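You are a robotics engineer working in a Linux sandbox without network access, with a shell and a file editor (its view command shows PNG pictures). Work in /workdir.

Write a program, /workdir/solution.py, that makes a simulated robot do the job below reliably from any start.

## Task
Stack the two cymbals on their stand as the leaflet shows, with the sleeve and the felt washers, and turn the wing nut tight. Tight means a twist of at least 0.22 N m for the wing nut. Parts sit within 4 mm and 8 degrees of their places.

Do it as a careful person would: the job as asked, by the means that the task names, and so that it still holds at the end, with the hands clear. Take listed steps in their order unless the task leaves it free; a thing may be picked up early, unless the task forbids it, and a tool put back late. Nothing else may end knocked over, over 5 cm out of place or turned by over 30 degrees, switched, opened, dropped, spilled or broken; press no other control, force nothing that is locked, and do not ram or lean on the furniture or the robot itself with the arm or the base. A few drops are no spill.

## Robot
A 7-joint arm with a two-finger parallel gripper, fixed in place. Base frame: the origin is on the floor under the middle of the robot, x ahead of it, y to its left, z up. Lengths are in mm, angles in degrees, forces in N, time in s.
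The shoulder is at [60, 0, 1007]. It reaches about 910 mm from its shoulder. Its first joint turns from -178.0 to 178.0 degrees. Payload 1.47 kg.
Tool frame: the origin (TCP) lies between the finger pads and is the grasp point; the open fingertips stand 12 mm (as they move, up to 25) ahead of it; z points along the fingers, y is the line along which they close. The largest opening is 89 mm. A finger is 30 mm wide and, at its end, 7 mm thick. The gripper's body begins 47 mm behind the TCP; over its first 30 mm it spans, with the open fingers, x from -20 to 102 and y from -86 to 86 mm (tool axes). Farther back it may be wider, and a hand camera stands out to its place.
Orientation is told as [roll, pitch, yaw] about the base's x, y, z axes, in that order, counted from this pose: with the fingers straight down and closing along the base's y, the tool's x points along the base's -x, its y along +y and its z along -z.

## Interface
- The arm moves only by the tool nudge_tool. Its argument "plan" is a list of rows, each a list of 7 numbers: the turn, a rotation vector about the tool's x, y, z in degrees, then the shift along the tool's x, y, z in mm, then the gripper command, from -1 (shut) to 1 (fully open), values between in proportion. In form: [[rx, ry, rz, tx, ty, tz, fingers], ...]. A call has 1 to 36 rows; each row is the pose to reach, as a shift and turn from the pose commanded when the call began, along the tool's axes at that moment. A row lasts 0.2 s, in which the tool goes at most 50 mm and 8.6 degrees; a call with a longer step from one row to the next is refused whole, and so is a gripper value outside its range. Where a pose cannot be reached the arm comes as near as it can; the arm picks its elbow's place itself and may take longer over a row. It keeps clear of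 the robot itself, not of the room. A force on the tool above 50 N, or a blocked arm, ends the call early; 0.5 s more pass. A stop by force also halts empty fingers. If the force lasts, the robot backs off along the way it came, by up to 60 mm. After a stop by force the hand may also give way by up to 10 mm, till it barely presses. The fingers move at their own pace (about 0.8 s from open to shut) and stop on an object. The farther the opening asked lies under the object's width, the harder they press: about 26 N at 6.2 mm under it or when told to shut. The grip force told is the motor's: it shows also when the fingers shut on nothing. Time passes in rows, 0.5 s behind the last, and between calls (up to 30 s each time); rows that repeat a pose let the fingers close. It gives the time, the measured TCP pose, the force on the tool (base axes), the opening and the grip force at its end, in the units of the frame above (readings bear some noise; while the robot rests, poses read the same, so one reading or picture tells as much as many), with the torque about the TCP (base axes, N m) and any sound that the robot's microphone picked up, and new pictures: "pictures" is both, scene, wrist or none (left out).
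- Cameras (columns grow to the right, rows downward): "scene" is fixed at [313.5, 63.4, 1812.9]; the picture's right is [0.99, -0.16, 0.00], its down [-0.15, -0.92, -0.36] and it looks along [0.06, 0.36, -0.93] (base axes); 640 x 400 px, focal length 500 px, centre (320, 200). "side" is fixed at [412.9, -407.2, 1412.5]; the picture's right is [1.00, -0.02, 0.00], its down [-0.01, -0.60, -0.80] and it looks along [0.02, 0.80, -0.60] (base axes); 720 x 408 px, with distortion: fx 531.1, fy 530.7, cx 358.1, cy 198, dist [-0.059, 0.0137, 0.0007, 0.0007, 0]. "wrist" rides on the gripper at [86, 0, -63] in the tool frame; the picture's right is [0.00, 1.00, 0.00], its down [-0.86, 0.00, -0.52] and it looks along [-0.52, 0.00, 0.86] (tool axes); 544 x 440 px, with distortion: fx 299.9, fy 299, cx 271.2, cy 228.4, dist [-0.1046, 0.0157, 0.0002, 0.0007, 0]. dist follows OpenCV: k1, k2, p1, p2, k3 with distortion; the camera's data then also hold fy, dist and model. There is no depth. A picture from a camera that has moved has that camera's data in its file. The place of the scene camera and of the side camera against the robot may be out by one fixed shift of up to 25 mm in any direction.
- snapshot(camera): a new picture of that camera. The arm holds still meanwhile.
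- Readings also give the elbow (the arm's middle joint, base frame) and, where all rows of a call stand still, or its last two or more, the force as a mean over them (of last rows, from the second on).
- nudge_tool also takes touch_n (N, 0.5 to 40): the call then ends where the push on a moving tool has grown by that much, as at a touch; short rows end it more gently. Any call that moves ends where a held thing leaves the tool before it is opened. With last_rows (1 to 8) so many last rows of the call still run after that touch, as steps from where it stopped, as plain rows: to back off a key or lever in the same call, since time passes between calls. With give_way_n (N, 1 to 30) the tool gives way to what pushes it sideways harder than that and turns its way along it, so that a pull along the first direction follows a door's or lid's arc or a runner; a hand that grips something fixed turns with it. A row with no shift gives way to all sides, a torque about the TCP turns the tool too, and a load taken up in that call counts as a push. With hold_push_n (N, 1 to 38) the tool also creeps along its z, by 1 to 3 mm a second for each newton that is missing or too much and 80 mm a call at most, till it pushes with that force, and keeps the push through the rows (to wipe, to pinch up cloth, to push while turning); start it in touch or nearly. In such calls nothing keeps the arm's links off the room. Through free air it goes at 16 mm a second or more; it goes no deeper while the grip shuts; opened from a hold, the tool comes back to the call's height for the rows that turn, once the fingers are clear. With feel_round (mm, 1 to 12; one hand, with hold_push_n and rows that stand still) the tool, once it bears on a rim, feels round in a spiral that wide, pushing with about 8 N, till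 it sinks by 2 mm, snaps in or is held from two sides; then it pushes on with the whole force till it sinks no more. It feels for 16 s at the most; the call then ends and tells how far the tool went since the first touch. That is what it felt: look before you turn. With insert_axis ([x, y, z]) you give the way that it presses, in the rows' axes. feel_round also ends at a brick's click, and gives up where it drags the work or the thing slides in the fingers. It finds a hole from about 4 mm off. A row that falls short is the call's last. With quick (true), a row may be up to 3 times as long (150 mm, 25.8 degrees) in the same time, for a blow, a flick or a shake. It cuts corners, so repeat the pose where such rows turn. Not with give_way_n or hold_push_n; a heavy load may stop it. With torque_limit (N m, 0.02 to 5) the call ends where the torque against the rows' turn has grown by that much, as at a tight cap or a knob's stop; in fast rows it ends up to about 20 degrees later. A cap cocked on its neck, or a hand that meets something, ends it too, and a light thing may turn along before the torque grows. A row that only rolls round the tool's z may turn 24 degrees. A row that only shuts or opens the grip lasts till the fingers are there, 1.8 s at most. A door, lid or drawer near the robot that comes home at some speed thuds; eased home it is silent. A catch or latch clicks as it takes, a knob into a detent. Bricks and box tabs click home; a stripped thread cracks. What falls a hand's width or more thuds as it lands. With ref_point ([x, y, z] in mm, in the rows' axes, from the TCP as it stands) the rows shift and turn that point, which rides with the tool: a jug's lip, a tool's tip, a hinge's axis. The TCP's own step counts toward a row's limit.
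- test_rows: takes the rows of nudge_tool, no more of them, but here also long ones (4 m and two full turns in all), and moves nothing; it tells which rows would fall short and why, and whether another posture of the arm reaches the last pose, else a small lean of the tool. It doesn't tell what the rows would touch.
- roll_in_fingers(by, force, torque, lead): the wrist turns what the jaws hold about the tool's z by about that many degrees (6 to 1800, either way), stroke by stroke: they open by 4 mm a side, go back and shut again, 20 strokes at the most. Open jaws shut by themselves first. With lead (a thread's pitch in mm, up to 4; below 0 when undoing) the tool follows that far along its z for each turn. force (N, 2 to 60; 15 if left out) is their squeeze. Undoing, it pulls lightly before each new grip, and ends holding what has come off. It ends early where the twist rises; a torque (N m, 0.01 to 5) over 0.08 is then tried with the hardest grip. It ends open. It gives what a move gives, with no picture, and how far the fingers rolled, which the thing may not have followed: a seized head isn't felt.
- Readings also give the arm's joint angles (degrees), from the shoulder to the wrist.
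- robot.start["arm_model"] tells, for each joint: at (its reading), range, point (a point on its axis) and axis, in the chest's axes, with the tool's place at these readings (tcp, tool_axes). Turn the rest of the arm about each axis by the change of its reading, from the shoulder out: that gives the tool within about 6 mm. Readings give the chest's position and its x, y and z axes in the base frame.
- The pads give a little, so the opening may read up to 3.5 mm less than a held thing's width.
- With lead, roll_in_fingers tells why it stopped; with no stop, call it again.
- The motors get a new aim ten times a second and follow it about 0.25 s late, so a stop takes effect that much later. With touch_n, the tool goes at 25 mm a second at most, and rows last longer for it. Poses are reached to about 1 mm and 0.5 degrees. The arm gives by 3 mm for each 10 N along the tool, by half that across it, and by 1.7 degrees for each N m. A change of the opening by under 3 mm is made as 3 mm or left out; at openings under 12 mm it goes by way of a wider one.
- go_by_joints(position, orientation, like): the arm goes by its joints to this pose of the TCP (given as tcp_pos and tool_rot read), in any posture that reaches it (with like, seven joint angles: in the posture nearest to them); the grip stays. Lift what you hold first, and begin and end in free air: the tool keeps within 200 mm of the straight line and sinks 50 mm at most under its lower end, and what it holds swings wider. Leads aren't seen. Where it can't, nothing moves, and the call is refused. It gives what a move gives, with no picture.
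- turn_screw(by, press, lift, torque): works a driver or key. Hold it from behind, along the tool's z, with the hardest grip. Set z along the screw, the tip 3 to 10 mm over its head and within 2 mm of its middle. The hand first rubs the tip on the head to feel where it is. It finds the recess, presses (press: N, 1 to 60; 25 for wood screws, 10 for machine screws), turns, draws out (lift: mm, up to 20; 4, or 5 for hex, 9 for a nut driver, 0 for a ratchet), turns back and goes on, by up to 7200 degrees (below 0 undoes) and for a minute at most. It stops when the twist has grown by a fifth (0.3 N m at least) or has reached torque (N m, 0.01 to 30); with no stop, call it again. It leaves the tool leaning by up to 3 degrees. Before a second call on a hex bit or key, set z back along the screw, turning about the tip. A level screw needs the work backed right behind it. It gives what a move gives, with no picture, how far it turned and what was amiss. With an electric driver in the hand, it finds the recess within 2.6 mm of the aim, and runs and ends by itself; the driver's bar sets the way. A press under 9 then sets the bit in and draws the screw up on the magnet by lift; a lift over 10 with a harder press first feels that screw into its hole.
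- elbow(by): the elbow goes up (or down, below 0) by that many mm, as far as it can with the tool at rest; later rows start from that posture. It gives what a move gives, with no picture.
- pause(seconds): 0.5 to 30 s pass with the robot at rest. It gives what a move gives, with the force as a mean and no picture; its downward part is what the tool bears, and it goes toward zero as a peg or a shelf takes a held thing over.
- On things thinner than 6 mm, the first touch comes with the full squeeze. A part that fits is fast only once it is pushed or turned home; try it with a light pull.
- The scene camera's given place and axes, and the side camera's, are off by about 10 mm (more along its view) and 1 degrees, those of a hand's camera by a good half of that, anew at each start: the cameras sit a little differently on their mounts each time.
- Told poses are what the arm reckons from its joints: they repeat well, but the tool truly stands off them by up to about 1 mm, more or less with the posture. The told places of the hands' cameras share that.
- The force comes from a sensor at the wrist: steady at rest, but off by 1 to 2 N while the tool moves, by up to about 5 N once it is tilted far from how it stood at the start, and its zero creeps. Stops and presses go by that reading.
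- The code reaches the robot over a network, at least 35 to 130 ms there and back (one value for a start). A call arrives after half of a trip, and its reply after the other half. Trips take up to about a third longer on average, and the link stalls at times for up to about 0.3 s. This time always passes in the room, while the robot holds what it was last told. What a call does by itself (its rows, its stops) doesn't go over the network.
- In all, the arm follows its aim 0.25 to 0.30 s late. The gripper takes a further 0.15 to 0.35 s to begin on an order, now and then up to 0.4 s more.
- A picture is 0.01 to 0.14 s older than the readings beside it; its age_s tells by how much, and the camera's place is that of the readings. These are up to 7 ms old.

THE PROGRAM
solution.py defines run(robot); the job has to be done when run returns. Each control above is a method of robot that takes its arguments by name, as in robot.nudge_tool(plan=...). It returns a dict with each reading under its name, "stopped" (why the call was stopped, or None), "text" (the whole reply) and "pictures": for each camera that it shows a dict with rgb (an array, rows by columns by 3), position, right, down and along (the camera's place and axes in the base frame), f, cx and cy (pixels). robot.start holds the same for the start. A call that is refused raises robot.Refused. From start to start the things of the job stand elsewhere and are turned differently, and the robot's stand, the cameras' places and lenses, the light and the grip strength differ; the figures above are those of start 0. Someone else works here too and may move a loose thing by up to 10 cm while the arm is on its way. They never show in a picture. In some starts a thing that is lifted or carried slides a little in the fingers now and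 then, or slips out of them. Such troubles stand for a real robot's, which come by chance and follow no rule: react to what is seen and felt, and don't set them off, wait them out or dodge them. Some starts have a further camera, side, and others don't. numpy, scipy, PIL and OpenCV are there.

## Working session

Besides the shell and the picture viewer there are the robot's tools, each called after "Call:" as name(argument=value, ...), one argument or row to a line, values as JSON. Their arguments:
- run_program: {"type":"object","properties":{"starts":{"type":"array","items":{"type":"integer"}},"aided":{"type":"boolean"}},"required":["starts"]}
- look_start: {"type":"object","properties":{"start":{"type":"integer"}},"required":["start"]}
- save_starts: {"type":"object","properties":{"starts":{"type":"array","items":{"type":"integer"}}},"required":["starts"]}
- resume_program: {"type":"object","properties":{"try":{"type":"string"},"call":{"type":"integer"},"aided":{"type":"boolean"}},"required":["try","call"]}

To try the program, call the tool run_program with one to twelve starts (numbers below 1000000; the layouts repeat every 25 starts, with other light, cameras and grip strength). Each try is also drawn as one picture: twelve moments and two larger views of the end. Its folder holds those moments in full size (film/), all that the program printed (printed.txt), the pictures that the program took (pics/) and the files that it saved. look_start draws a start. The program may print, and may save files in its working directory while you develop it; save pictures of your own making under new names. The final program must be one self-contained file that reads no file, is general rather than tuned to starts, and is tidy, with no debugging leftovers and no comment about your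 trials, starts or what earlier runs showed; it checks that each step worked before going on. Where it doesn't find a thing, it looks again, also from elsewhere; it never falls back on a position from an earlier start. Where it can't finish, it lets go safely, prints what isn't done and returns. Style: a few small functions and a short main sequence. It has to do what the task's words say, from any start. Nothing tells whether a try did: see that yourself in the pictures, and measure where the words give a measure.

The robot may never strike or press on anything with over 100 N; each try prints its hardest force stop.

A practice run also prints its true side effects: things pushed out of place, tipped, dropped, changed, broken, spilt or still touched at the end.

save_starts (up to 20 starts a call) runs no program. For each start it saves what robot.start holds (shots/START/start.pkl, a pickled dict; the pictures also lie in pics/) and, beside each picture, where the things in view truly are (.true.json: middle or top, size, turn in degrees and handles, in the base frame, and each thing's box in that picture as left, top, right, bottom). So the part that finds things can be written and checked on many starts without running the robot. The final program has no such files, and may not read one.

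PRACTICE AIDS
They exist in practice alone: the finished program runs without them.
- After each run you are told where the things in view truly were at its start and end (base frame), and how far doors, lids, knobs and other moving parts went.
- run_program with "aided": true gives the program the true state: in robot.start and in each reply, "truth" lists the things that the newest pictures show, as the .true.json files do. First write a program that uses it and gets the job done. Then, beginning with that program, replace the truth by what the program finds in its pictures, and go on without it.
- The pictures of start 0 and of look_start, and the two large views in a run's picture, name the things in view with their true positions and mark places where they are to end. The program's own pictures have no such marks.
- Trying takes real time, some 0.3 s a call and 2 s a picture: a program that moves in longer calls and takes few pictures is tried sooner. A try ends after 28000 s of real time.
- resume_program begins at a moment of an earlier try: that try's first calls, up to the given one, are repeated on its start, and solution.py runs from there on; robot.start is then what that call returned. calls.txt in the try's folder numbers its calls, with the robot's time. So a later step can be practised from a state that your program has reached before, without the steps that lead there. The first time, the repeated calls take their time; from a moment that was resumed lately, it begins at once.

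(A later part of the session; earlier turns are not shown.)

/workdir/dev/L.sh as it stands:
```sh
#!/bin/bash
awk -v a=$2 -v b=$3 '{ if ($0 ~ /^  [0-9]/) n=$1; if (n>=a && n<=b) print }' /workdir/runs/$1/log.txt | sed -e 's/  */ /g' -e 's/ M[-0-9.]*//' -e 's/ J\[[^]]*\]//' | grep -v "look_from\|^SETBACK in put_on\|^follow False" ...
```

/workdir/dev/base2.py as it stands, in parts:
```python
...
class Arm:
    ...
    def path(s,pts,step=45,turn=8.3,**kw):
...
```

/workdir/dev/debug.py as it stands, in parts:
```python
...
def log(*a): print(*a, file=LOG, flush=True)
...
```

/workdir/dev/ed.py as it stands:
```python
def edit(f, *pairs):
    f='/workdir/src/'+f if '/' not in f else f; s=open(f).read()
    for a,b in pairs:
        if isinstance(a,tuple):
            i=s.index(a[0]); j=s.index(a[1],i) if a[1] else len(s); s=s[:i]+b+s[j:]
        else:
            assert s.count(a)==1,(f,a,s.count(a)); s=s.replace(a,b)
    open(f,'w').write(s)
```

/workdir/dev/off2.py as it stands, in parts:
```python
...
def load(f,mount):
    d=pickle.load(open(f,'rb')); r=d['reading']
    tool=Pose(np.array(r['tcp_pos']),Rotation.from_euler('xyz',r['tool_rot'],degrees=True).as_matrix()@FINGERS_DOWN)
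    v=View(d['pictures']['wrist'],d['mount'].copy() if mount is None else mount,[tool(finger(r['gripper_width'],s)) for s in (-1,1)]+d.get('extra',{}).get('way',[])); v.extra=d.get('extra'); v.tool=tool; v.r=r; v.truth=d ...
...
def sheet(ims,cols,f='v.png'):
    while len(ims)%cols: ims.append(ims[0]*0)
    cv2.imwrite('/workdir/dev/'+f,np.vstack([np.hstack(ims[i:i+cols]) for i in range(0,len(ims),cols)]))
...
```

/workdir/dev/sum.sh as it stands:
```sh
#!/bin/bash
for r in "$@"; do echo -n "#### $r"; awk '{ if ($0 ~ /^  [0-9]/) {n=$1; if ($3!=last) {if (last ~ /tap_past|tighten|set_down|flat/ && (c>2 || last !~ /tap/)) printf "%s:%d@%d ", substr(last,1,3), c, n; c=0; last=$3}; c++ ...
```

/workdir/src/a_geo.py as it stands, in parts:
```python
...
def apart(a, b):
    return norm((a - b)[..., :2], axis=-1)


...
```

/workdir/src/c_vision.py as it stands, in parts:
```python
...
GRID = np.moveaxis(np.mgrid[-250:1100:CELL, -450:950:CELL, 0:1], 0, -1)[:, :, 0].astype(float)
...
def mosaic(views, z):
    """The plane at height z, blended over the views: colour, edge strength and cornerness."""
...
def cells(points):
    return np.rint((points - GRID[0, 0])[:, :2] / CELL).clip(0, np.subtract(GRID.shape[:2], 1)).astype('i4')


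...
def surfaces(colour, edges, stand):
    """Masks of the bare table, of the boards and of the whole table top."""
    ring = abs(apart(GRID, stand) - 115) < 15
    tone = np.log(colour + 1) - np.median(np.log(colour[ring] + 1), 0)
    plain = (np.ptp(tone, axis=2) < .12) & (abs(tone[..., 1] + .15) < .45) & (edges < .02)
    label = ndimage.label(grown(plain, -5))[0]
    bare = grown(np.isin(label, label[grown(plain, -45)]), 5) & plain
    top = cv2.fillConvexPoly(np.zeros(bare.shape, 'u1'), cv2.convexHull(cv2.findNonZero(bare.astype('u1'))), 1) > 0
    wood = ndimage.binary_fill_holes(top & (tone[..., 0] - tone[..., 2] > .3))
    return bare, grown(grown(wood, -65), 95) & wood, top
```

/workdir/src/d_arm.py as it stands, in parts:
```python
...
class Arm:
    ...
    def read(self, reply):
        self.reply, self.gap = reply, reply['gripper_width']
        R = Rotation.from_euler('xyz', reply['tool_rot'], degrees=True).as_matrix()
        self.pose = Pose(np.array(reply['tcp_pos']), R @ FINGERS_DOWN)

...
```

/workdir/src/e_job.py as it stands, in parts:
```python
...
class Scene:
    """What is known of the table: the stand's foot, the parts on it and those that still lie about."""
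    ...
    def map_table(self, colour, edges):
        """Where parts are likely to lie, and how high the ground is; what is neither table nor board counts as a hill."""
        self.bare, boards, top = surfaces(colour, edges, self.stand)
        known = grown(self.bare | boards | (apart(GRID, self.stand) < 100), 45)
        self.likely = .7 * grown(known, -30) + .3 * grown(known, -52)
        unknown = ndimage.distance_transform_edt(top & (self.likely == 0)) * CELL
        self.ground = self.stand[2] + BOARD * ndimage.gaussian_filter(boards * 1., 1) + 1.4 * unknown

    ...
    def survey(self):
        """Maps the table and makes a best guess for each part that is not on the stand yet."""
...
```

Call:
run_program(
  starts=[200,204,207,210,212,214,215,217,219,221,223,224],
  aided=true,
)

```text
start 200: the program ran to its end; ended at 784 s after 365 calls; force stops 0; side effects: none; picture: runs/033_start200/film.png
truly, at the start (base frame, mm): cymbal stand middle [528.0, 412.0, 823.0], turned -41.0 degrees; cymbal sleeve middle [711.0, 77.0, 771.0], turned 22.0 degrees; red felt washer middle [197.0, 593.0, 755.0], turned 12.0 degrees; large cymbal middle [337.0, 641.0, 800.0], turned -42.0 degrees; black felt washer middle [115.0, 669.0, 746.0], turned 46.0 degrees; small cymbal middle [783.0, 238.0, 801.0], turned -49.0 degrees; black felt washer middle [309.0, 438.0, 752.0], turned -60.0 degrees; wing nut middle [665.0, 113.0, 761.0], turned 20.0 degrees
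truly, at the end (base frame, mm): cymbal stand middle [528.0, 412.0, 823.0], turned -42.0 degrees; cymbal sleeve middle [528.0, 412.0, 867.0], turned 50.0 degrees; red felt washer middle [528.0, 412.0, 860.0], turned -4.0 degrees; large cymbal middle [528.0, 411.0, 857.0], turned -53.0 degrees; black felt washer middle [527.0, 412.0, 888.0], turned 3.0 degrees; small cymbal middle [527.0, 412.0, 872.0], turned -12.0 degrees; black felt washer middle [528.0, 412.0, 874.0], turned -140.0 degrees; wing nut middle [528.0, 412.0, 905.0], turned 139.0 degrees; cymbal board middle [742.0, 202.0, 779.0], turned -49.0 degrees; cymbal leaflet middle [794.0, 633.0, 873.0], turned -59.0 degrees; felt board middle [307.0, 608.0, 779.0], turned -42.0 degrees

start 204: the program ran to its end; ended at 1352 s after 704 calls; force stops 0; side effects: none; picture: runs/033_start204/film.png
truly, at the start (base frame, mm): cymbal stand middle [553.0, 239.0, 823.0], turned -29.0 degrees; cymbal sleeve middle [596.0, 67.0, 762.0], turned 88.0 degrees; red felt washer middle [135.0, 433.0, 751.0], turned -98.0 degrees; large cymbal middle [354.0, 488.0, 800.0], turned -43.0 degrees; black felt washer middle [204.0, 563.0, 746.0], turned -39.0 degrees; small cymbal middle [794.0, 64.0, 801.0], turned -46.0 degrees; black felt washer middle [240.0, 332.0, 755.0], turned -81.0 degrees; wing nut middle [679.0, -13.0, 761.0], turned -71.0 degrees; felt board middle [324.0, 455.0, 779.0], turned -43.0 degrees
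truly, at the end (base frame, mm): cymbal stand middle [641.0, 198.0, 823.0], turned -27.0 degrees; cymbal sleeve middle [641.0, 198.0, 867.0], turned 106.0 degrees; red felt washer middle [641.0, 199.0, 861.0], turned 155.0 degrees; large cymbal middle [642.0, 198.0, 858.0], turned -84.0 degrees; black felt washer middle [204.0, 563.0, 746.0], turned -39.0 degrees; small cymbal middle [641.0, 197.0, 873.0], turned -18.0 degrees; black felt washer middle [641.0, 198.0, 875.0], turned -116.0 degrees; wing nut middle [679.0, -13.0, 761.0], turned -71.0 degrees; cymbal board middle [755.0, 25.0, 779.0], turned -46.0 degrees; cymbal leaflet middle [780.0, 475.0, 873.0], turned -26.0 degrees; blue synth plug middle [973.0, 46.0, 747.0], turned -45.0 degrees
second black felt: the second black felt was not where it was expected
second black felt: the second black felt was not where it was expected
second black felt: the second black felt was not where it was expected
second black felt: the second black felt was not where it was expected
second black felt: the second black felt was not where it was expected
second black felt: the second black felt was not where it was expected
second black felt: the second black felt was not where it was expected
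second black felt: the second black felt was not where it was expected
second black felt: the second black felt was not where it was expected
second black felt: the second black felt was not where it was expected
second black felt: the second black felt was not where it was expected
second black felt: the second black felt was not where it was expected
second black felt: the second black felt was not where it was expected
second black felt: the second black felt was not where it was expected
second black felt: the second black felt was not where it was expected
second black felt: the second black felt was not where it was expected
second black felt: the second black felt was not where it was expected
second black felt: the second black felt was not where it was expected
second black felt: the second black felt was not where it was expected
second black felt: the second black felt was not where it was expected
second black felt: the second black felt was not where it was expected
second black felt: the second black felt was not where it was expected
second black felt: the second black felt was not where it was expected
second black felt: the second black felt was not where it was expected
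Not done: second black felt, wing nut

start 207: the program ran to its end; ended at 965 s after 451 calls; force stops 0; side effects: none; picture: runs/033_start207/film.png
truly, at the start (base frame, mm): cymbal stand middle [482.0, 362.0, 823.0], turned -32.0 degrees; cymbal sleeve middle [620.0, 52.0, 771.0], turned -177.0 degrees; red felt washer middle [179.0, 478.0, 755.0], turned -105.0 degrees; large cymbal middle [322.0, 606.0, 800.0], turned -43.0 degrees; black felt washer middle [190.0, 704.0, 746.0], turned -42.0 degrees; small cymbal middle [756.0, 180.0, 801.0], turned -41.0 degrees; black felt washer middle [122.0, 639.0, 746.0], turned 170.0 degrees; wing nut middle [564.0, 99.0, 761.0], turned 144.0 degrees
truly, at the end (base frame, mm): cymbal stand middle [482.0, 362.0, 823.0], turned -32.0 degrees; cymbal sleeve middle [482.0, 361.0, 867.0], turned -138.0 degrees; red felt washer middle [482.0, 362.0, 861.0], turned 131.0 degrees; large cymbal middle [482.0, 361.0, 857.0], turned -53.0 degrees; black felt washer middle [482.0, 361.0, 888.0], turned -49.0 degrees; small cymbal middle [481.0, 360.0, 872.0], turned 13.0 degrees; black felt washer middle [482.0, 361.0, 874.0], turned 128.0 degrees; wing nut middle [482.0, 362.0, 905.0], turned -35.0 degrees; cymbal leaflet middle [736.0, 603.0, 873.0], turned -37.0 degrees; cymbal board middle [720.0, 139.0, 779.0], turned -41.0 degrees; felt board middle [292.0, 573.0, 779.0], turned -43.0 degrees
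red felt: the arm did not arrive (stopped in row 14: the held thing left the tool; the commanded pose is now the measured one)
red felt: the red felt was not where it was expected
second black felt: the arm did not arrive (stopped in row 11: the held thing left the tool; the commanded pose is now the measured one)
second black felt: the second black felt was not where it was expected

start 210: the program ran to its end; ended at 918 s after 440 calls; force stops 0; side effects: none; picture: runs/033_start210/film.png
truly, at the start (base frame, mm): cymbal stand middle [525.0, 260.0, 823.0], turned -43.0 degrees; cymbal sleeve middle [770.0, -164.0, 762.0], turned -46.0 degrees; red felt washer middle [276.0, 276.0, 751.0], turned -23.0 degrees; large cymbal middle [350.0, 506.0, 800.0], turned -45.0 degrees; black felt washer middle [100.0, 473.0, 746.0], turned 146.0 degrees; small cymbal middle [762.0, 79.0, 801.0], turned -43.0 degrees; black felt washer middle [317.0, 349.0, 755.0], turned 148.0 degrees; wing nut middle [605.0, 59.0, 761.0], turned -165.0 degrees; felt board middle [318.0, 474.0, 779.0], turned -45.0 degrees; red synth plug middle [328.0, 690.0, 747.0], turned -45.0 degrees; red synth plug middle [311.0, 708.0, 747.0], turned -45.0 degrees; yellow synth plug middle [296.0, 723.0, 747.0], turned -45.0 degrees; yellow synth plug middle [278.0, 740.0, 747.0], turned -45.0 degrees; purple synth plug middle [263.0, 755.0, 747.0], turned -45.0 degrees
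truly, at the end (base frame, mm): cymbal stand middle [525.0, 259.0, 823.0], turned -43.0 degrees; cymbal sleeve middle [525.0, 259.0, 867.0], turned -15.0 degrees; red felt washer middle [524.0, 259.0, 861.0], turned -41.0 degrees; large cymbal middle [525.0, 259.0, 857.0], turned -63.0 degrees; black felt washer middle [525.0, 259.0, 888.0], turned 96.0 degrees; small cymbal middle [525.0, 258.0, 872.0], turned 8.0 degrees; black felt washer middle [525.0, 259.0, 874.0], turned 79.0 degrees; wing nut middle [525.0, 259.0, 905.0], turned 95.0 degrees; cymbal board middle [725.0, 39.0, 779.0], turned -43.0 degrees; cymbal leaflet middle [759.0, 499.0, 873.0], turned -32.0 degrees; felt board middle [318.0, 474.0, 779.0], turned -45.0 degrees
first black felt: the fingers did not get the first black felt
first black felt: the first black felt was not where it was expected

start 212: the program ran to its end; ended at 869 s after 411 calls; force stops 0; side effects: none; picture: runs/033_start212/film.png
truly, at the start (base frame, mm): cymbal stand middle [595.0, 343.0, 823.0], turned -54.0 degrees; cymbal sleeve middle [811.0, -77.0, 766.0], turned -114.0 degrees; red felt washer middle [331.0, 390.0, 755.0], turned -134.0 degrees; large cymbal middle [420.0, 576.0, 800.0], turned -45.0 degrees; black felt washer middle [219.0, 606.0, 746.0], turned 91.0 degrees; small cymbal middle [831.0, 145.0, 801.0], turned -39.0 degrees; black felt washer middle [410.0, 386.0, 746.0], turned 90.0 degrees; wing nut middle [709.0, 66.0, 761.0], turned 141.0 degrees; felt board middle [389.0, 545.0, 779.0], turned -45.0 degrees
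truly, at the end (base frame, mm): cymbal stand middle [595.0, 343.0, 823.0], turned -54.0 degrees; cymbal sleeve middle [595.0, 343.0, 867.0], turned -83.0 degrees; red felt washer middle [595.0, 344.0, 861.0], turned -162.0 degrees; large cymbal middle [595.0, 344.0, 857.0], turned -56.0 degrees; black felt washer middle [595.0, 343.0, 874.0], turned 47.0 degrees; small cymbal middle [595.0, 343.0, 872.0], turned -3.0 degrees; black felt washer middle [595.0, 344.0, 888.0], turned -13.0 degrees; wing nut middle [595.0, 343.0, 905.0], turned -125.0 degrees; cymbal board middle [797.0, 102.0, 779.0], turned -39.0 degrees; felt board middle [389.0, 545.0, 779.0], turned -45.0 degrees; cymbal leaflet middle [871.0, 582.0, 873.0], turned -44.0 degrees
wing nut: the fingers did not get the wing nut

start 214: the program ran to its end; ended at 844 s after 389 calls; force stops 0; side effects: none; picture: runs/033_start214/film.png
truly, at the start (base frame, mm): cymbal stand middle [514.0, 278.0, 823.0], turned -29.0 degrees; cymbal sleeve middle [708.0, -132.0, 766.0], turned 54.0 degrees; red felt washer middle [468.0, 529.0, 753.0], turned -175.0 degrees; large cymbal middle [326.0, 533.0, 800.0], turned -39.0 degrees; black felt washer middle [203.0, 389.0, 755.0], turned -74.0 degrees; small cymbal middle [772.0, 110.0, 801.0], turned -44.0 degrees; black felt washer middle [112.0, 604.0, 746.0], turned -149.0 degrees; wing nut middle [629.0, 168.0, 752.0], turned -123.0 degrees; felt board middle [297.0, 498.0, 779.0], turned -39.0 degrees; cymbal board middle [734.0, 71.0, 779.0], turned -44.0 degrees
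truly, at the end (base frame, mm): cymbal stand middle [515.0, 278.0, 823.0], turned -29.0 degrees; cymbal sleeve middle [514.0, 279.0, 867.0], turned 105.0 degrees; red felt washer middle [515.0, 279.0, 861.0], turned -113.0 degrees; large cymbal middle [514.0, 280.0, 857.0], turned -56.0 degrees; black felt washer middle [514.0, 280.0, 874.0], turned -117.0 degrees; small cymbal middle [514.0, 280.0, 872.0], turned 4.0 degrees; black felt washer middle [514.0, 280.0, 888.0], turned 159.0 degrees; wing nut middle [515.0, 278.0, 905.0], turned -4.0 degrees; cymbal board middle [734.0, 71.0, 779.0], turned -44.0 degrees; cymbal leaflet middle [782.0, 541.0, 873.0], turned -32.0 degrees; felt board middle [297.0, 498.0, 779.0], turned -39.0 degrees
wing nut: the fingers did not get the wing nut

start 215: the program ran to its end; ended at 916 s after 425 calls; force stops 0; side effects: none; picture: runs/033_start215/film.png
truly, at the start (base frame, mm): cymbal stand middle [476.0, 302.0, 823.0], turned -53.0 degrees; cymbal sleeve middle [787.0, -28.0, 766.0], turned 170.0 degrees; red felt washer middle [218.0, 673.0, 746.0], turned -101.0 degrees; large cymbal middle [314.0, 541.0, 800.0], turned -45.0 degrees; black felt washer middle [338.0, 376.0, 746.0], turned 18.0 degrees; small cymbal middle [756.0, 129.0, 801.0], turned -40.0 degrees; black felt washer middle [247.0, 432.0, 755.0], turned 73.0 degrees; wing nut middle [530.0, 27.0, 752.0], turned 147.0 degrees; cymbal board middle [721.0, 87.0, 779.0], turned -40.0 degrees
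truly, at the end (base frame, mm): cymbal stand middle [476.0, 302.0, 823.0], turned -54.0 degrees; cymbal sleeve middle [476.0, 302.0, 867.0], turned -64.0 degrees; red felt washer middle [477.0, 303.0, 861.0], turned -124.0 degrees; large cymbal middle [476.0, 302.0, 857.0], turned -59.0 degrees; black felt washer middle [476.0, 304.0, 888.0], turned -67.0 degrees; small cymbal middle [476.0, 303.0, 872.0], turned 15.0 degrees; black felt washer middle [476.0, 304.0, 874.0], turned 50.0 degrees; wing nut middle [476.0, 302.0, 905.0], turned -164.0 degrees; cymbal board middle [721.0, 87.0, 779.0], turned -40.0 degrees; felt board middle [283.0, 509.0, 779.0], turned -45.0 degrees; cymbal leaflet middle [762.0, 562.0, 873.0], turned -57.0 degrees
sleeve: the arm did not arrive (stopped in row 3: the held thing left the tool; the commanded pose is now the measured one)

start 217: the program ran to its end; ended at 777 s after 364 calls; force stops 0; side effects: none; picture: runs/033_start217/film.png
truly, at the start (base frame, mm): cymbal stand middle [405.0, 369.0, 823.0], turned -32.0 degrees; cymbal sleeve middle [559.0, 250.0, 767.0], turned 131.0 degrees; red felt washer middle [-2.0, 602.0, 746.0], turned -14.0 degrees; large cymbal middle [238.0, 595.0, 800.0], turned -45.0 degrees; black felt washer middle [141.0, 509.0, 755.0], turned -150.0 degrees; small cymbal middle [674.0, 209.0, 801.0], turned -33.0 degrees; black felt washer middle [95.0, 615.0, 752.0], turned -71.0 degrees; wing nut middle [545.0, 121.0, 761.0], turned -113.0 degrees; felt board middle [206.0, 563.0, 779.0], turned -45.0 degrees
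truly, at the end (base frame, mm): cymbal stand middle [405.0, 369.0, 823.0], turned -32.0 degrees; cymbal sleeve middle [405.0, 369.0, 867.0], turned 154.0 degrees; red felt washer middle [405.0, 369.0, 861.0], turned -57.0 degrees; large cymbal middle [406.0, 368.0, 857.0], turned -40.0 degrees; black felt washer middle [405.0, 369.0, 874.0], turned -179.0 degrees; small cymbal middle [406.0, 368.0, 872.0], turned 23.0 degrees; black felt washer middle [406.0, 369.0, 888.0], turned -157.0 degrees; wing nut middle [405.0, 369.0, 905.0], turned 68.0 degrees; cymbal board middle [643.0, 164.0, 779.0], turned -33.0 degrees; felt board middle [206.0, 563.0, 779.0], turned -45.0 degrees; cymbal leaflet middle [669.0, 623.0, 873.0], turned -48.0 degrees

start 219: the program ran to its end; ended at 782 s after 383 calls; force stops 0; side effects: none; picture: runs/033_start219/film.png
truly, at the start (base frame, mm): cymbal stand middle [463.0, 311.0, 823.0], turned -73.0 degrees; cymbal sleeve middle [741.0, -45.0, 762.0], turned 151.0 degrees; red felt washer middle [333.0, 447.0, 746.0], turned 159.0 degrees; large cymbal middle [279.0, 576.0, 800.0], turned -45.0 degrees; black felt washer middle [122.0, 636.0, 746.0], turned -30.0 degrees; small cymbal middle [719.0, 148.0, 801.0], turned -47.0 degrees; black felt washer middle [248.0, 418.0, 755.0], turned -64.0 degrees; wing nut middle [697.0, 33.0, 761.0], turned 33.0 degrees; cymbal board middle [680.0, 110.0, 779.0], turned -47.0 degrees
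truly, at the end (base frame, mm): cymbal stand middle [463.0, 311.0, 823.0], turned -73.0 degrees; cymbal sleeve middle [463.0, 311.0, 867.0], turned -172.0 degrees; red felt washer middle [463.0, 310.0, 861.0], turned -122.0 degrees; large cymbal middle [463.0, 311.0, 857.0], turned -46.0 degrees; black felt washer middle [464.0, 311.0, 888.0], turned -83.0 degrees; small cymbal middle [464.0, 310.0, 872.0], turned 8.0 degrees; black felt washer middle [464.0, 310.0, 874.0], turned -99.0 degrees; wing nut middle [463.0, 311.0, 905.0], turned 175.0 degrees; cymbal board middle [680.0, 110.0, 779.0], turned -47.0 degrees; cymbal leaflet middle [706.0, 593.0, 873.0], turned -29.0 degrees; felt board middle [247.0, 545.0, 779.0], turned -45.0 degrees

start 221: the program ran to its end; ended at 815 s after 398 calls; force stops 0; side effects: none; picture: runs/033_start221/film.png
truly, at the start (base frame, mm): cymbal stand middle [521.0, 336.0, 823.0], turned -77.0 degrees; cymbal sleeve middle [647.0, 183.0, 767.0], turned 31.0 degrees; red felt washer middle [274.0, 400.0, 755.0], turned -129.0 degrees; large cymbal middle [367.0, 572.0, 800.0], turned -44.0 degrees; black felt washer middle [163.0, 595.0, 746.0], turned -84.0 degrees; small cymbal middle [780.0, 145.0, 801.0], turned -45.0 degrees; black felt washer middle [380.0, 412.0, 751.0], turned 131.0 degrees; wing nut middle [706.0, -43.0, 761.0], turned 147.0 degrees
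truly, at the end (base frame, mm): cymbal stand middle [521.0, 336.0, 823.0], turned -77.0 degrees; cymbal sleeve middle [521.0, 335.0, 867.0], turned 54.0 degrees; red felt washer middle [521.0, 336.0, 861.0], turned -151.0 degrees; large cymbal middle [521.0, 336.0, 857.0], turned -54.0 degrees; black felt washer middle [521.0, 336.0, 874.0], turned -130.0 degrees; small cymbal middle [520.0, 335.0, 872.0], turned -5.0 degrees; black felt washer middle [520.0, 336.0, 888.0], turned 53.0 degrees; wing nut middle [521.0, 336.0, 905.0], turned 3.0 degrees; cymbal leaflet middle [771.0, 576.0, 873.0], turned -58.0 degrees; cymbal board middle [741.0, 106.0, 779.0], turned -45.0 degrees; felt board middle [336.0, 540.0, 779.0], turned -44.0 degrees

start 223: the program ran to its end; ended at 909 s after 443 calls; force stops 0; side effects: none; picture: runs/033_start223/film.png
truly, at the start (base frame, mm): cymbal stand middle [523.0, 261.0, 823.0], turned -58.0 degrees; cymbal sleeve middle [670.0, -51.0, 771.0], turned -33.0 degrees; red felt washer middle [233.0, 363.0, 755.0], turned -62.0 degrees; large cymbal middle [353.0, 506.0, 800.0], turned -44.0 degrees; black felt washer middle [186.0, 565.0, 746.0], turned 74.0 degrees; small cymbal middle [801.0, 65.0, 801.0], turned -44.0 degrees; black felt washer middle [287.0, 290.0, 753.0], turned 16.0 degrees; wing nut middle [728.0, 201.0, 752.0], turned -47.0 degrees; felt board middle [321.0, 473.0, 779.0], turned -44.0 degrees
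truly, at the end (base frame, mm): cymbal stand middle [523.0, 261.0, 823.0], turned -58.0 degrees; cymbal sleeve middle [523.0, 261.0, 867.0], turned 50.0 degrees; red felt washer middle [523.0, 262.0, 861.0], turned -101.0 degrees; large cymbal middle [523.0, 261.0, 857.0], turned -60.0 degrees; black felt washer middle [523.0, 261.0, 888.0], turned 13.0 degrees; small cymbal middle [523.0, 260.0, 872.0], turned 9.0 degrees; black felt washer middle [523.0, 261.0, 874.0], turned -16.0 degrees; wing nut middle [523.0, 261.0, 905.0], turned -147.0 degrees; cymbal board middle [763.0, 25.0, 779.0], turned -44.0 degrees; cymbal leaflet middle [808.0, 492.0, 873.0], turned -61.0 degrees; felt board middle [321.0, 474.0, 779.0], turned -44.0 degrees
sleeve: the arm did not arrive (stopped in row 3: the held thing left the tool; the commanded pose is now the measured one)
second black felt: the arm did not arrive (stopped in row 13: the held thing left the tool; the commanded pose is now the measured one)
second black felt: the second black felt was not where it was expected

start 224: the program ran to its end; ended at 919 s after 444 calls; force stops 0; side effects: none; picture: runs/033_start224/film.png
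truly, at the start (base frame, mm): cymbal stand middle [625.0, 302.0, 823.0], turned -24.0 degrees; cymbal sleeve middle [827.0, 297.0, 762.0], turned -58.0 degrees; red felt washer middle [360.0, 335.0, 746.0], turned 45.0 degrees; large cymbal middle [448.0, 571.0, 800.0], turned -48.0 degrees; black felt washer middle [271.0, 559.0, 754.0], turned 48.0 degrees; small cymbal middle [866.0, 145.0, 801.0], turned -45.0 degrees; black felt washer middle [336.0, 634.0, 751.0], turned 125.0 degrees; wing nut middle [752.0, 171.0, 761.0], turned 90.0 degrees
truly, at the end (base frame, mm): cymbal stand middle [625.0, 302.0, 823.0], turned -24.0 degrees; cymbal sleeve middle [625.0, 301.0, 867.0], turned 22.0 degrees; red felt washer middle [625.0, 301.0, 861.0], turned 24.0 degrees; large cymbal middle [625.0, 301.0, 857.0], turned -60.0 degrees; black felt washer middle [625.0, 301.0, 874.0], turned -46.0 degrees; small cymbal middle [625.0, 301.0, 872.0], turned -12.0 degrees; black felt washer middle [625.0, 301.0, 888.0], turned 56.0 degrees; wing nut middle [625.0, 302.0, 905.0], turned -138.0 degrees; cymbal board middle [828.0, 107.0, 779.0], turned -45.0 degrees; cymbal leaflet middle [868.0, 566.0, 873.0], turned -42.0 degrees; felt board middle [414.0, 541.0, 779.0], turned -48.0 degrees
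```

```bash
cd /workdir; dev/sum.sh 033_start204 | cut -c1-500; grep "^survey" runs/033_start204/log.txt | head -8 | cut -c1-200; dev/L.sh 033_start215 44 62 190; dev/L.sh 033_start223 44 56 190; dev/sum.sh 033_start210 | grep first
```

```text
#### 033_start204
sleeve: r.77 [-0.3 0.2 20.1] tap:4@81 r.57 
red: r.86 [-0.3 0.1 20.2] r.68 
large: r.78 [ 0.4 3.9 97.9] r.74 
first: r.81 [-0.8 -0.2 19.7] r.67 
small: r.76 [ 0.8 1. 71.6] r.59 
second: r.00 !!NOTTHERE@256 r.00 !!NOTTHERE@274 r.00 !!NOTTHERE@296 r.00 !!NOTTHERE@314 r.00 !!NOTTHERE@332 r.00 !!NOTTHERE@354 r.00 !!NOTTHERE@372 r.00 !!NOTTHERE@390 r.00 !!NOTTHERE@410 r.00 !!NOTTHERE@428 r.00 !!NOTTHERE@446 r.00 !!NOTTHERE@466 r.00 !!NOTTHERE@484 r.31 !!NOTTHERE@502 r.00 !!NOTTHERE@524 r.00 !!NOTTHERE@542 r.37 !!NOTTHERE@560 r.00 !!NOTTHERE@582 r.00 !!NOTTHERE@600 r.00 !!NOTTHERE@618 r.00 !!NOTTHERE@640 r.00 !!NOTTHERE@658 r.00 !!NOTTHERE@678 r.00 !!NOTTHERE@700 
survey large c[354. 489. 809.] small c[795.  65. 808.] sleeve[596.  69. 739.] red fel[137. 435. 745.] first b[241. 334. 749.] wing nu[679. -11. 763.]
survey second [811. 203. 771.] wing nu[693.  -0. 754.]
survey wing nu[679. -11. 749.]
survey wing nu[679. -11. 763.]
survey wing nu[691.   1. 744.]
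survey wing nu[679. -11. 748.]
survey wing nu[679. -12. 750.]
survey wing nu[690.   2. 731.]
 45 86s pick_small [781.3 -44.4 854.2] tw[11 7 1] F[-0.3, -0.7, -0.2] w20.8/0.0 | [787.0, -28.0, 766.0] t16 hand [-5.9 0.3 89.7]
 46 86s pick_small [782.1 -41.3 834.2] tw[10 6 1] F[0.1, -0.2, -0.3] w20.8/0.0 | [787.0, -28.0, 766.0] t16 hand [-3.5 -1. 69.6]
 47 91s pick_small [790.6 -32.4 787. ] tw[10 7 2] F[0.2, -0.6, -0.3] w20.8/0.0 | [787.0, -28.0, 766.0] t16 hand [-6.4 -0.3 20.8]
 48 92s pick_small [790.6 -32.5 786.9] tw[10 7 2] F[0.3, -0.4, -0.2] w11.2/20.5 | [786.0, -29.0, 767.0] t17 hand [-7.1 0.5 19.4]
 49 94s pick_small [789.1 -34.7 798.7] tw[10 7 2] F[0.3, -0.6, -0.5] w11.2/19.8 | [785.0, -31.0, 778.0] t16 hand [-6.8 0.4 20.3]
 50 96s pick_small [780.3 -45.8 854.1] tw[11 6 1] F[0.1, -0.2, -0.2] w0.0/16.3 stopped in row 3: the held thing left the tool; the commanded pose is now the measured one | [785.0, -31.0, 766
 51 98s attempt [780.5 -45.9 884.3] tw[11 6 1] F[0.2, -0.5, -0.3] w0.0/15.9 | [785.0, -31.0, 766.0] t16 hand [ -9.6 7.6 118.7]
 52 99s attempt [780.4 -45.8 884.1] tw[11 6 1] F[0.0, -0.5, -0.5] w0.0/16.5 | [785.0, -31.0, 766.0] t16 hand [ -9.5 7.6 118.5]
== sleeve
recognise 0.66 [779.9 -27.1 745.1] tilt 17.3
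located sleeve [779.9 -27.1 744.9] err [-0.1 -0.4 -0.1] tilt 17.3/16 roll -1
way width 11.4 off axis 30
 59 114s pick_small [777.9 -24.1 855.2] tw[-5 12 40] F[0.2, 0.0, 0.0] w19.8/0.0 | [785.0, -31.0, 766.0] t16 hand [-9.8 -0.1 89.2]
 60 115s pick_small [780.8 -26.8 835.3] tw[-5 12 40] F[0.0, -0.1, -0.2] w19.8/0.0 | [785.0, -31.0, 766.0] t16 hand [-9.3 -0.1 68.9]
 61 120s pick_small [788.6 -34.5 787.4] tw[-5 12 39] F[0.2, 0.0, -0.1] w19.8/0.0 | [785.0, -31.0, 766.0] t16 hand [-9.6 -0.5 19.8]
 62 121s pick_small [788.4 -35.2 787.7] tw[-5 12 39] F[0.2, 0.0, -0.1] w10.2/19.5 | [784.0, -32.0, 766.0] t16 hand [-10. 0.2 20. ]

 45 84s pick_small [667.9 -50. 861.3] tw[ 0 0 -2] F[0.1, -0.1, 0.2] w20.1/0.0 | [670.0, -51.0, 771.0] t0 hand [ 2.5 0.4 90.3]
 46 86s pick_small [668.7 -51.1 842.4] tw[ 0 0 -2] F[0.0, -0.1, 0.1] w20.1/0.1 | [670.0, -51.0, 771.0] t0 hand [ 1.5 0.1 71.4]
 47 90s pick_small [668.8 -50.3 791.1] tw[ 0 0 -2] F[0.0, -0.1, 0.0] w20.1/0.2 | [670.0, -51.0, 771.0] t0 hand [ 1.3 0.7 20.1]
 48 91s pick_small [669.1 -50.3 791.6] tw[ 0 0 -2] F[-0.1, 0.0, 0.8] w10.8/27.9 | [670.0, -50.0, 771.0] t0 hand [ 0.8 -0.3 20.6]
 49 93s pick_small [668.7 -50.3 803.2] tw[ 0 0 -2] F[0.0, 0.0, -0.2] w10.8/28.3 | [669.0, -50.0, 783.0] t0 hand [ 0.3 -0.2 20.2]
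 50 94s pick_small [668.1 -50.5 861.6] tw[ 0 0 -2] F[0.0, -0.2, 0.0] w0.0/22.6 stopped in row 3: the held thing left the tool; the commanded pose is now the measured one | [671.0, -50.0, 771
 51 96s attempt [668.4 -50.1 891.6] tw[ 0 0 -2] F[-0.1, -0.1, 0.0] w0.0/22.2 | [671.0, -50.0, 771.0] t0 hand [ 2. -0.9 120.6]
 52 98s attempt [668.4 -50.1 891.4] tw[ 0 0 -2] F[-0.1, -0.1, -0.1] w0.0/22.4 | [671.0, -50.0, 771.0] t0 hand [ 2. -0.9 120.4]
== sleeve

first: r.80 !!the fingers did not get the first black felt@175 r.00 !!NOTTHERE@182 r.80 [ 1. 0.3 21. ] r.70 
```

View /workdir/runs/033_start204/film.png

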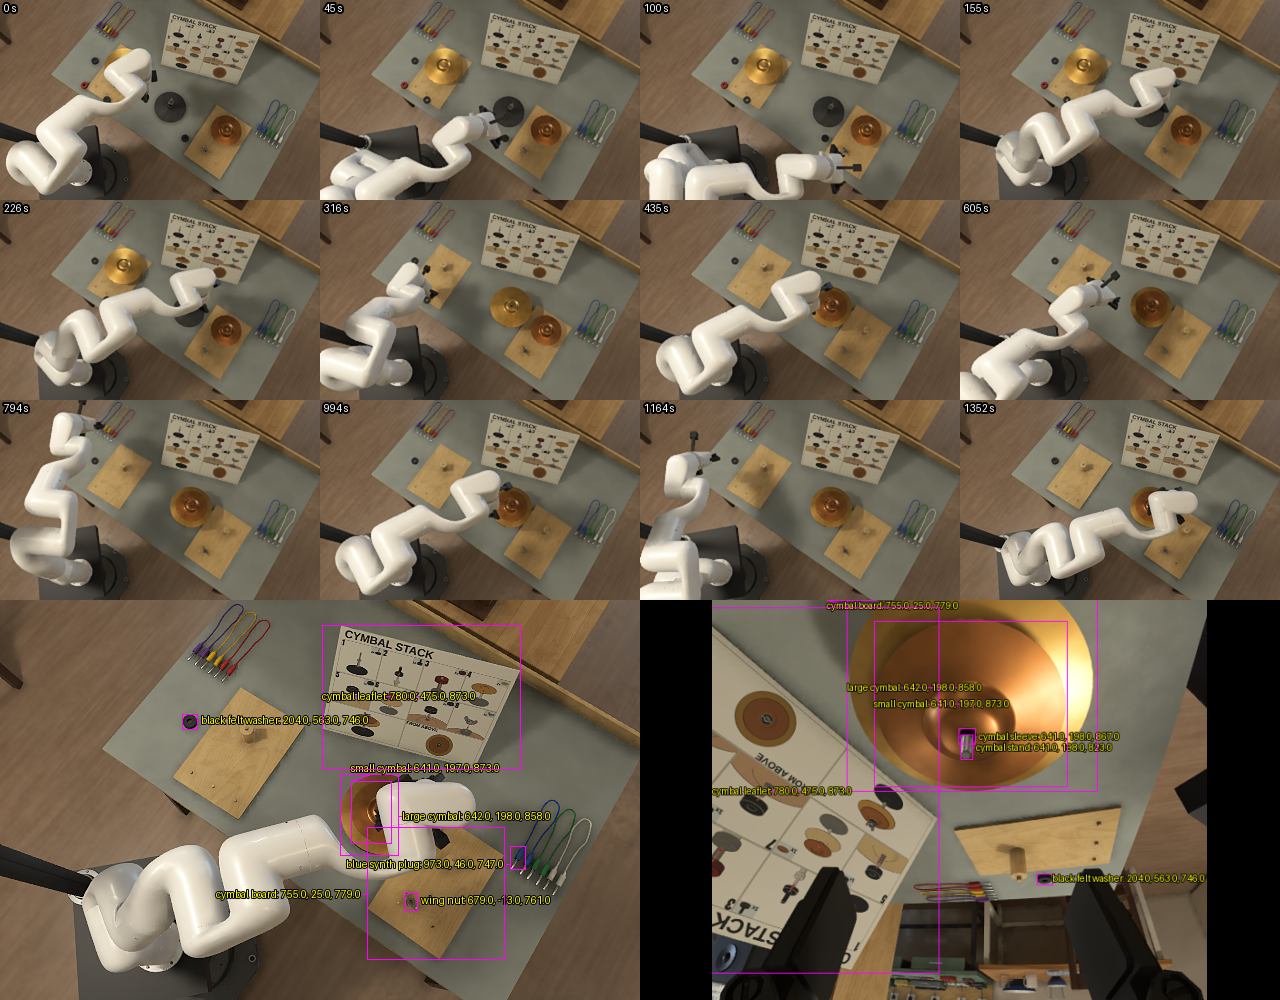

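```bash
cd /workdir && cat dev/off2.py; cat dev/t10.py
```

```text
import glob,os,time,sys,pickle
for f in sorted(glob.glob('/workdir/src/[a-e]_*.py')): exec(compile(open(f).read(),f,'exec'))
RUNS=sorted(glob.glob('/workdir/runs/01[45]_*'))
def load(f,mount):
    d=pickle.load(open(f,'rb')); r=d['reading']
    tool=Pose(np.array(r['tcp_pos']),Rotation.from_euler('xyz',r['tool_rot'],degrees=True).as_matrix()@FINGERS_DOWN)
    v=View(d['pictures']['wrist'],d['mount'].copy() if mount is None else mount,[tool(finger(r['gripper_width'],s)) for s in (-1,1)]+d.get('extra',{}).get('way',[])); v.extra=d.get('extra'); v.tool=tool; v.r=r; v.truth=d.get('truth'); v.name=os.path.basename(f)[:-4]; return v
def tru(v,name): return [t for t in v.truth if t['name']==name]
def draw(v,items,size=120,zoom=3,c=None):
    im=np.ascontiguousarray(v.picture['rgb'][:,:,::-1]); im=(255*(im/255.)**.8).astype('u1')
    c=np.array([272,220]) if size>=440 else v.pixels(items[0][1].p if c is None else c); o=np.round(c-size/2)
    im=cv2.warpAffine(im,np.array([[zoom,0,-o[0]*zoom],[0,zoom,-o[1]*zoom]],float),(int(size*zoom),int(size*zoom)),flags=cv2.INTER_CUBIC)
    for s,T in items:
        for q in v.outline(s,T)[1]: cv2.circle(im,tuple(int(x) for x in (q-o)*zoom*16),12,(0,255,0),-1,cv2.LINE_AA,4)
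    cv2.putText(im,v.name,(3,12),0,.4,(0,255,255)); return im
def sheet(ims,cols,f='v.png'):
    while len(ims)%cols: ims.append(ims[0]*0)
    cv2.imwrite('/workdir/dev/'+f,np.vstack([np.hstack(ims[i:i+cols]) for i in range(0,len(ims),cols)]))
def calib(d): return np.load(d+'/mount.npy')
exec(open('/workdir/dev/off2.py').read())
run=sys.argv[1]; fs=sorted(glob.glob(f'/workdir/runs/{run}/*survey.pkl'))
ims=[]
for k in map(int,sys.argv[2:]):
    vs=[load(f,None) for f in fs[5*k:5*k+5]]
    col,edges,corner=mosaic(vs,749)
    im=np.hstack([col[100:400,100:450,::-1].clip(0,255),np.dstack([corner[100:400,100:450]*500]*3).clip(0,255)]).astype('u1')
    ims.append(cv2.resize(im,None,fx=1.6,fy=1.6))
sheet(ims,1)
```

```bash
cd /workdir && cat > dev/t16.py <<'E'
exec(open('/workdir/dev/off2.py').read())
run=sys.argv[1]; fs=sorted(glob.glob(f'/workdir/runs/{run}/*survey.pkl'))
vs=[load(f,None) for f in fs[:5]]
sc=Scene(None); sc.stand=vs[0].extra['stand']
col,edges,corner=mosaic(vs,749); sc.map_table(col,edges)
bare,boards,top=surfaces(col,edges,sc.stand)
S=np.s_[60:420,70:440]
g=lambda m: np.dstack([m[S]*255.]*3)
im=np.hstack([col[S][...,::-1].clip(0,255),np.dstack([bare[S],boards[S],top[S]*.4])*255,g(sc.likely),g(corner*2).clip(0,255)]).astype('u1')
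cv2.imwrite('/workdir/dev/v.png',im)
E
python3 dev/t16.py 033_start204
```

```text
(no output)
```

View /workdir/dev/v.png

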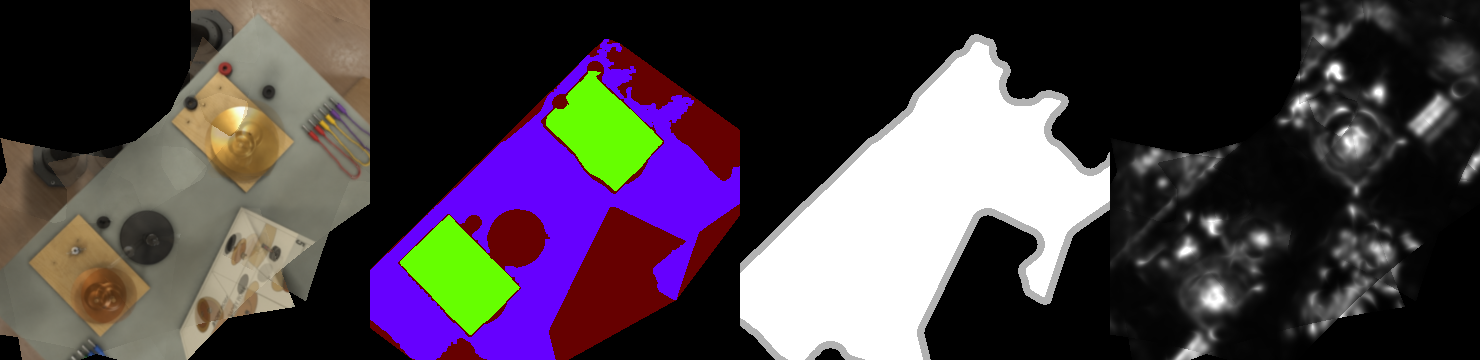

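```bash
cd /workdir && cat > dev/t17.py <<'E'
exec(open('/workdir/dev/off2.py').read())
out={}
for d in sorted(glob.glob('/workdir/runs/02[2359]_*')+glob.glob('/workdir/runs/03[3-9]_*')):
    fs=sorted(glob.glob(d+'/*survey.pkl'))
    if len(fs)<5: continue
    try: vs=[load(f,None) for f in fs[:5]]
    except Exception as e: print(d,e); continue
    if not vs[0].extra: continue
    T={(t['name'],tuple(np.round(np.array(t['centre'])/10))):t for v in vs for t in v.truth or []}
    out[d[-12:]]=(vs[0].extra['stand'],[m.astype('f4') for m in mosaic(vs,749)],list(T.values()))
pickle.dump(out,open('/tmp/mos.pkl','wb')); print(len(out))
E
python3 dev/t17.py; python3 - <<'E'
exec(open('/workdir/dev/off2.py').read())
D=pickle.load(open('/tmp/mos.pkl','rb'))
st,(col,edges,corner),T=[v for k,v in D.items() if '204' in k][0]
ring = abs(apart(GRID, st) - 115) < 15
tone = np.log(col + 1) - np.median(np.log(col[ring] + 1), 0)
for p in ([150,560],[170,620],[100,520],[230,610],[400,200],[900,-100]):
    c=tuple(cells(np.array([p+[0]]))[0]); print(p,tone[c].round(2),edges[c].round(3))
E
```

```text
46
[150, 560] [0.09 0.12 0.21] 0.004
[170, 620] [0.21 0.25 0.33] 0.001
[100, 520] [0.23 0.27 0.35] 0.002
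[230, 610] [0.14 0.18 0.26] 0.003
[400, 200] [-0.03 -0.    0.07] 0.002
[900, -100] [0.04 0.07 0.13] 0.002
```

```bash
cd /workdir && cat > dev/t18.py <<'E'
exec(open('/workdir/dev/off2.py').read())
D=pickle.load(open('/tmp/mos.pkl','rb'))
ims=[]; S=np.s_[60:420,70:440]
for k,(st,(col,edges,corner),T) in D.items():
    sc=Scene(None); sc.stand=st; sc.map_table(col,edges)
    L=lambda t: sc.likely[tuple(cells(np.array([t['centre']]))[0])]
    parts=[L(t) for t in T if any(w in t['name'] for w in ('washer','sleeve','nut'))]
    bad=[L(t) for t in T if any(w in t['name'] for w in ('plug','leaflet'))]
    if min(parts)<1 or np.mean(bad)>.4: print(k,'parts',np.round(parts,1),'bad',round(np.mean(bad),2))
    bare,boards,top=surfaces(col,edges,st)
    im=col[S][...,::-1].clip(0,255)*.6+np.dstack([bare[S],boards[S],sc.likely[S]==0])*100
    ims.append(cv2.resize(im.clip(0,255).astype('u1'),None,fx=.5,fy=.5,interpolation=cv2.INTER_AREA))
sheet(ims,8)
E
python3 dev/t18.py; cat > /tmp/e.py <<'E'
import sys; sys.path.insert(0,'/workdir/dev')
from ed import edit
edit('c_vision.py',
("""    ring = abs(apart(GRID, stand) - 115) < 15
    tone = np.log(colour + 1) - np.median(np.log(colour[ring] + 1), 0)
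    plain = (np.ptp(tone, axis=2) < .12) & (abs(tone[..., 1] + .15) < .45) & (edges < .02)
""","""    ring = np.log(colour[abs(apart(GRID, stand) - 125) < 25] + 1)
    warmth = ring[:, 0] - ring[:, 2]
    tone = np.log(colour + 1) - np.median(ring[warmth < np.median(warmth)], 0)
    plain = (np.ptp(tone, axis=2) < .15) & (abs(tone[..., 1] + .1) < .55) & (edges < .02)
"""))
E
python3 /tmp/e.py; echo; python3 dev/t18.py
```

```text
029_start208 parts [1. 1. 1. 1. 1.] bad 0.7
033_start204 parts [1. 1. 0. 1. 1.] bad 0.1

029_start208 parts [1. 1. 1. 1. 1.] bad 0.7
numpy/_core/fromnumeric.py:3860: RuntimeWarning: Mean of empty slice.
  return _methods._mean(a, axis=axis, dtype=dtype,
numpy/_core/_methods.py:144: RuntimeWarning: invalid value encountered in scalar divide
  ret = ret.dtype.type(ret / rcount)
numpy/_core/fromnumeric.py:3860: RuntimeWarning: Mean of empty slice.
  return _methods._mean(a, axis=axis, dtype=dtype,
numpy/_core/_methods.py:144: RuntimeWarning: invalid value encountered in scalar divide
  ret = ret.dtype.type(ret / rcount)
```

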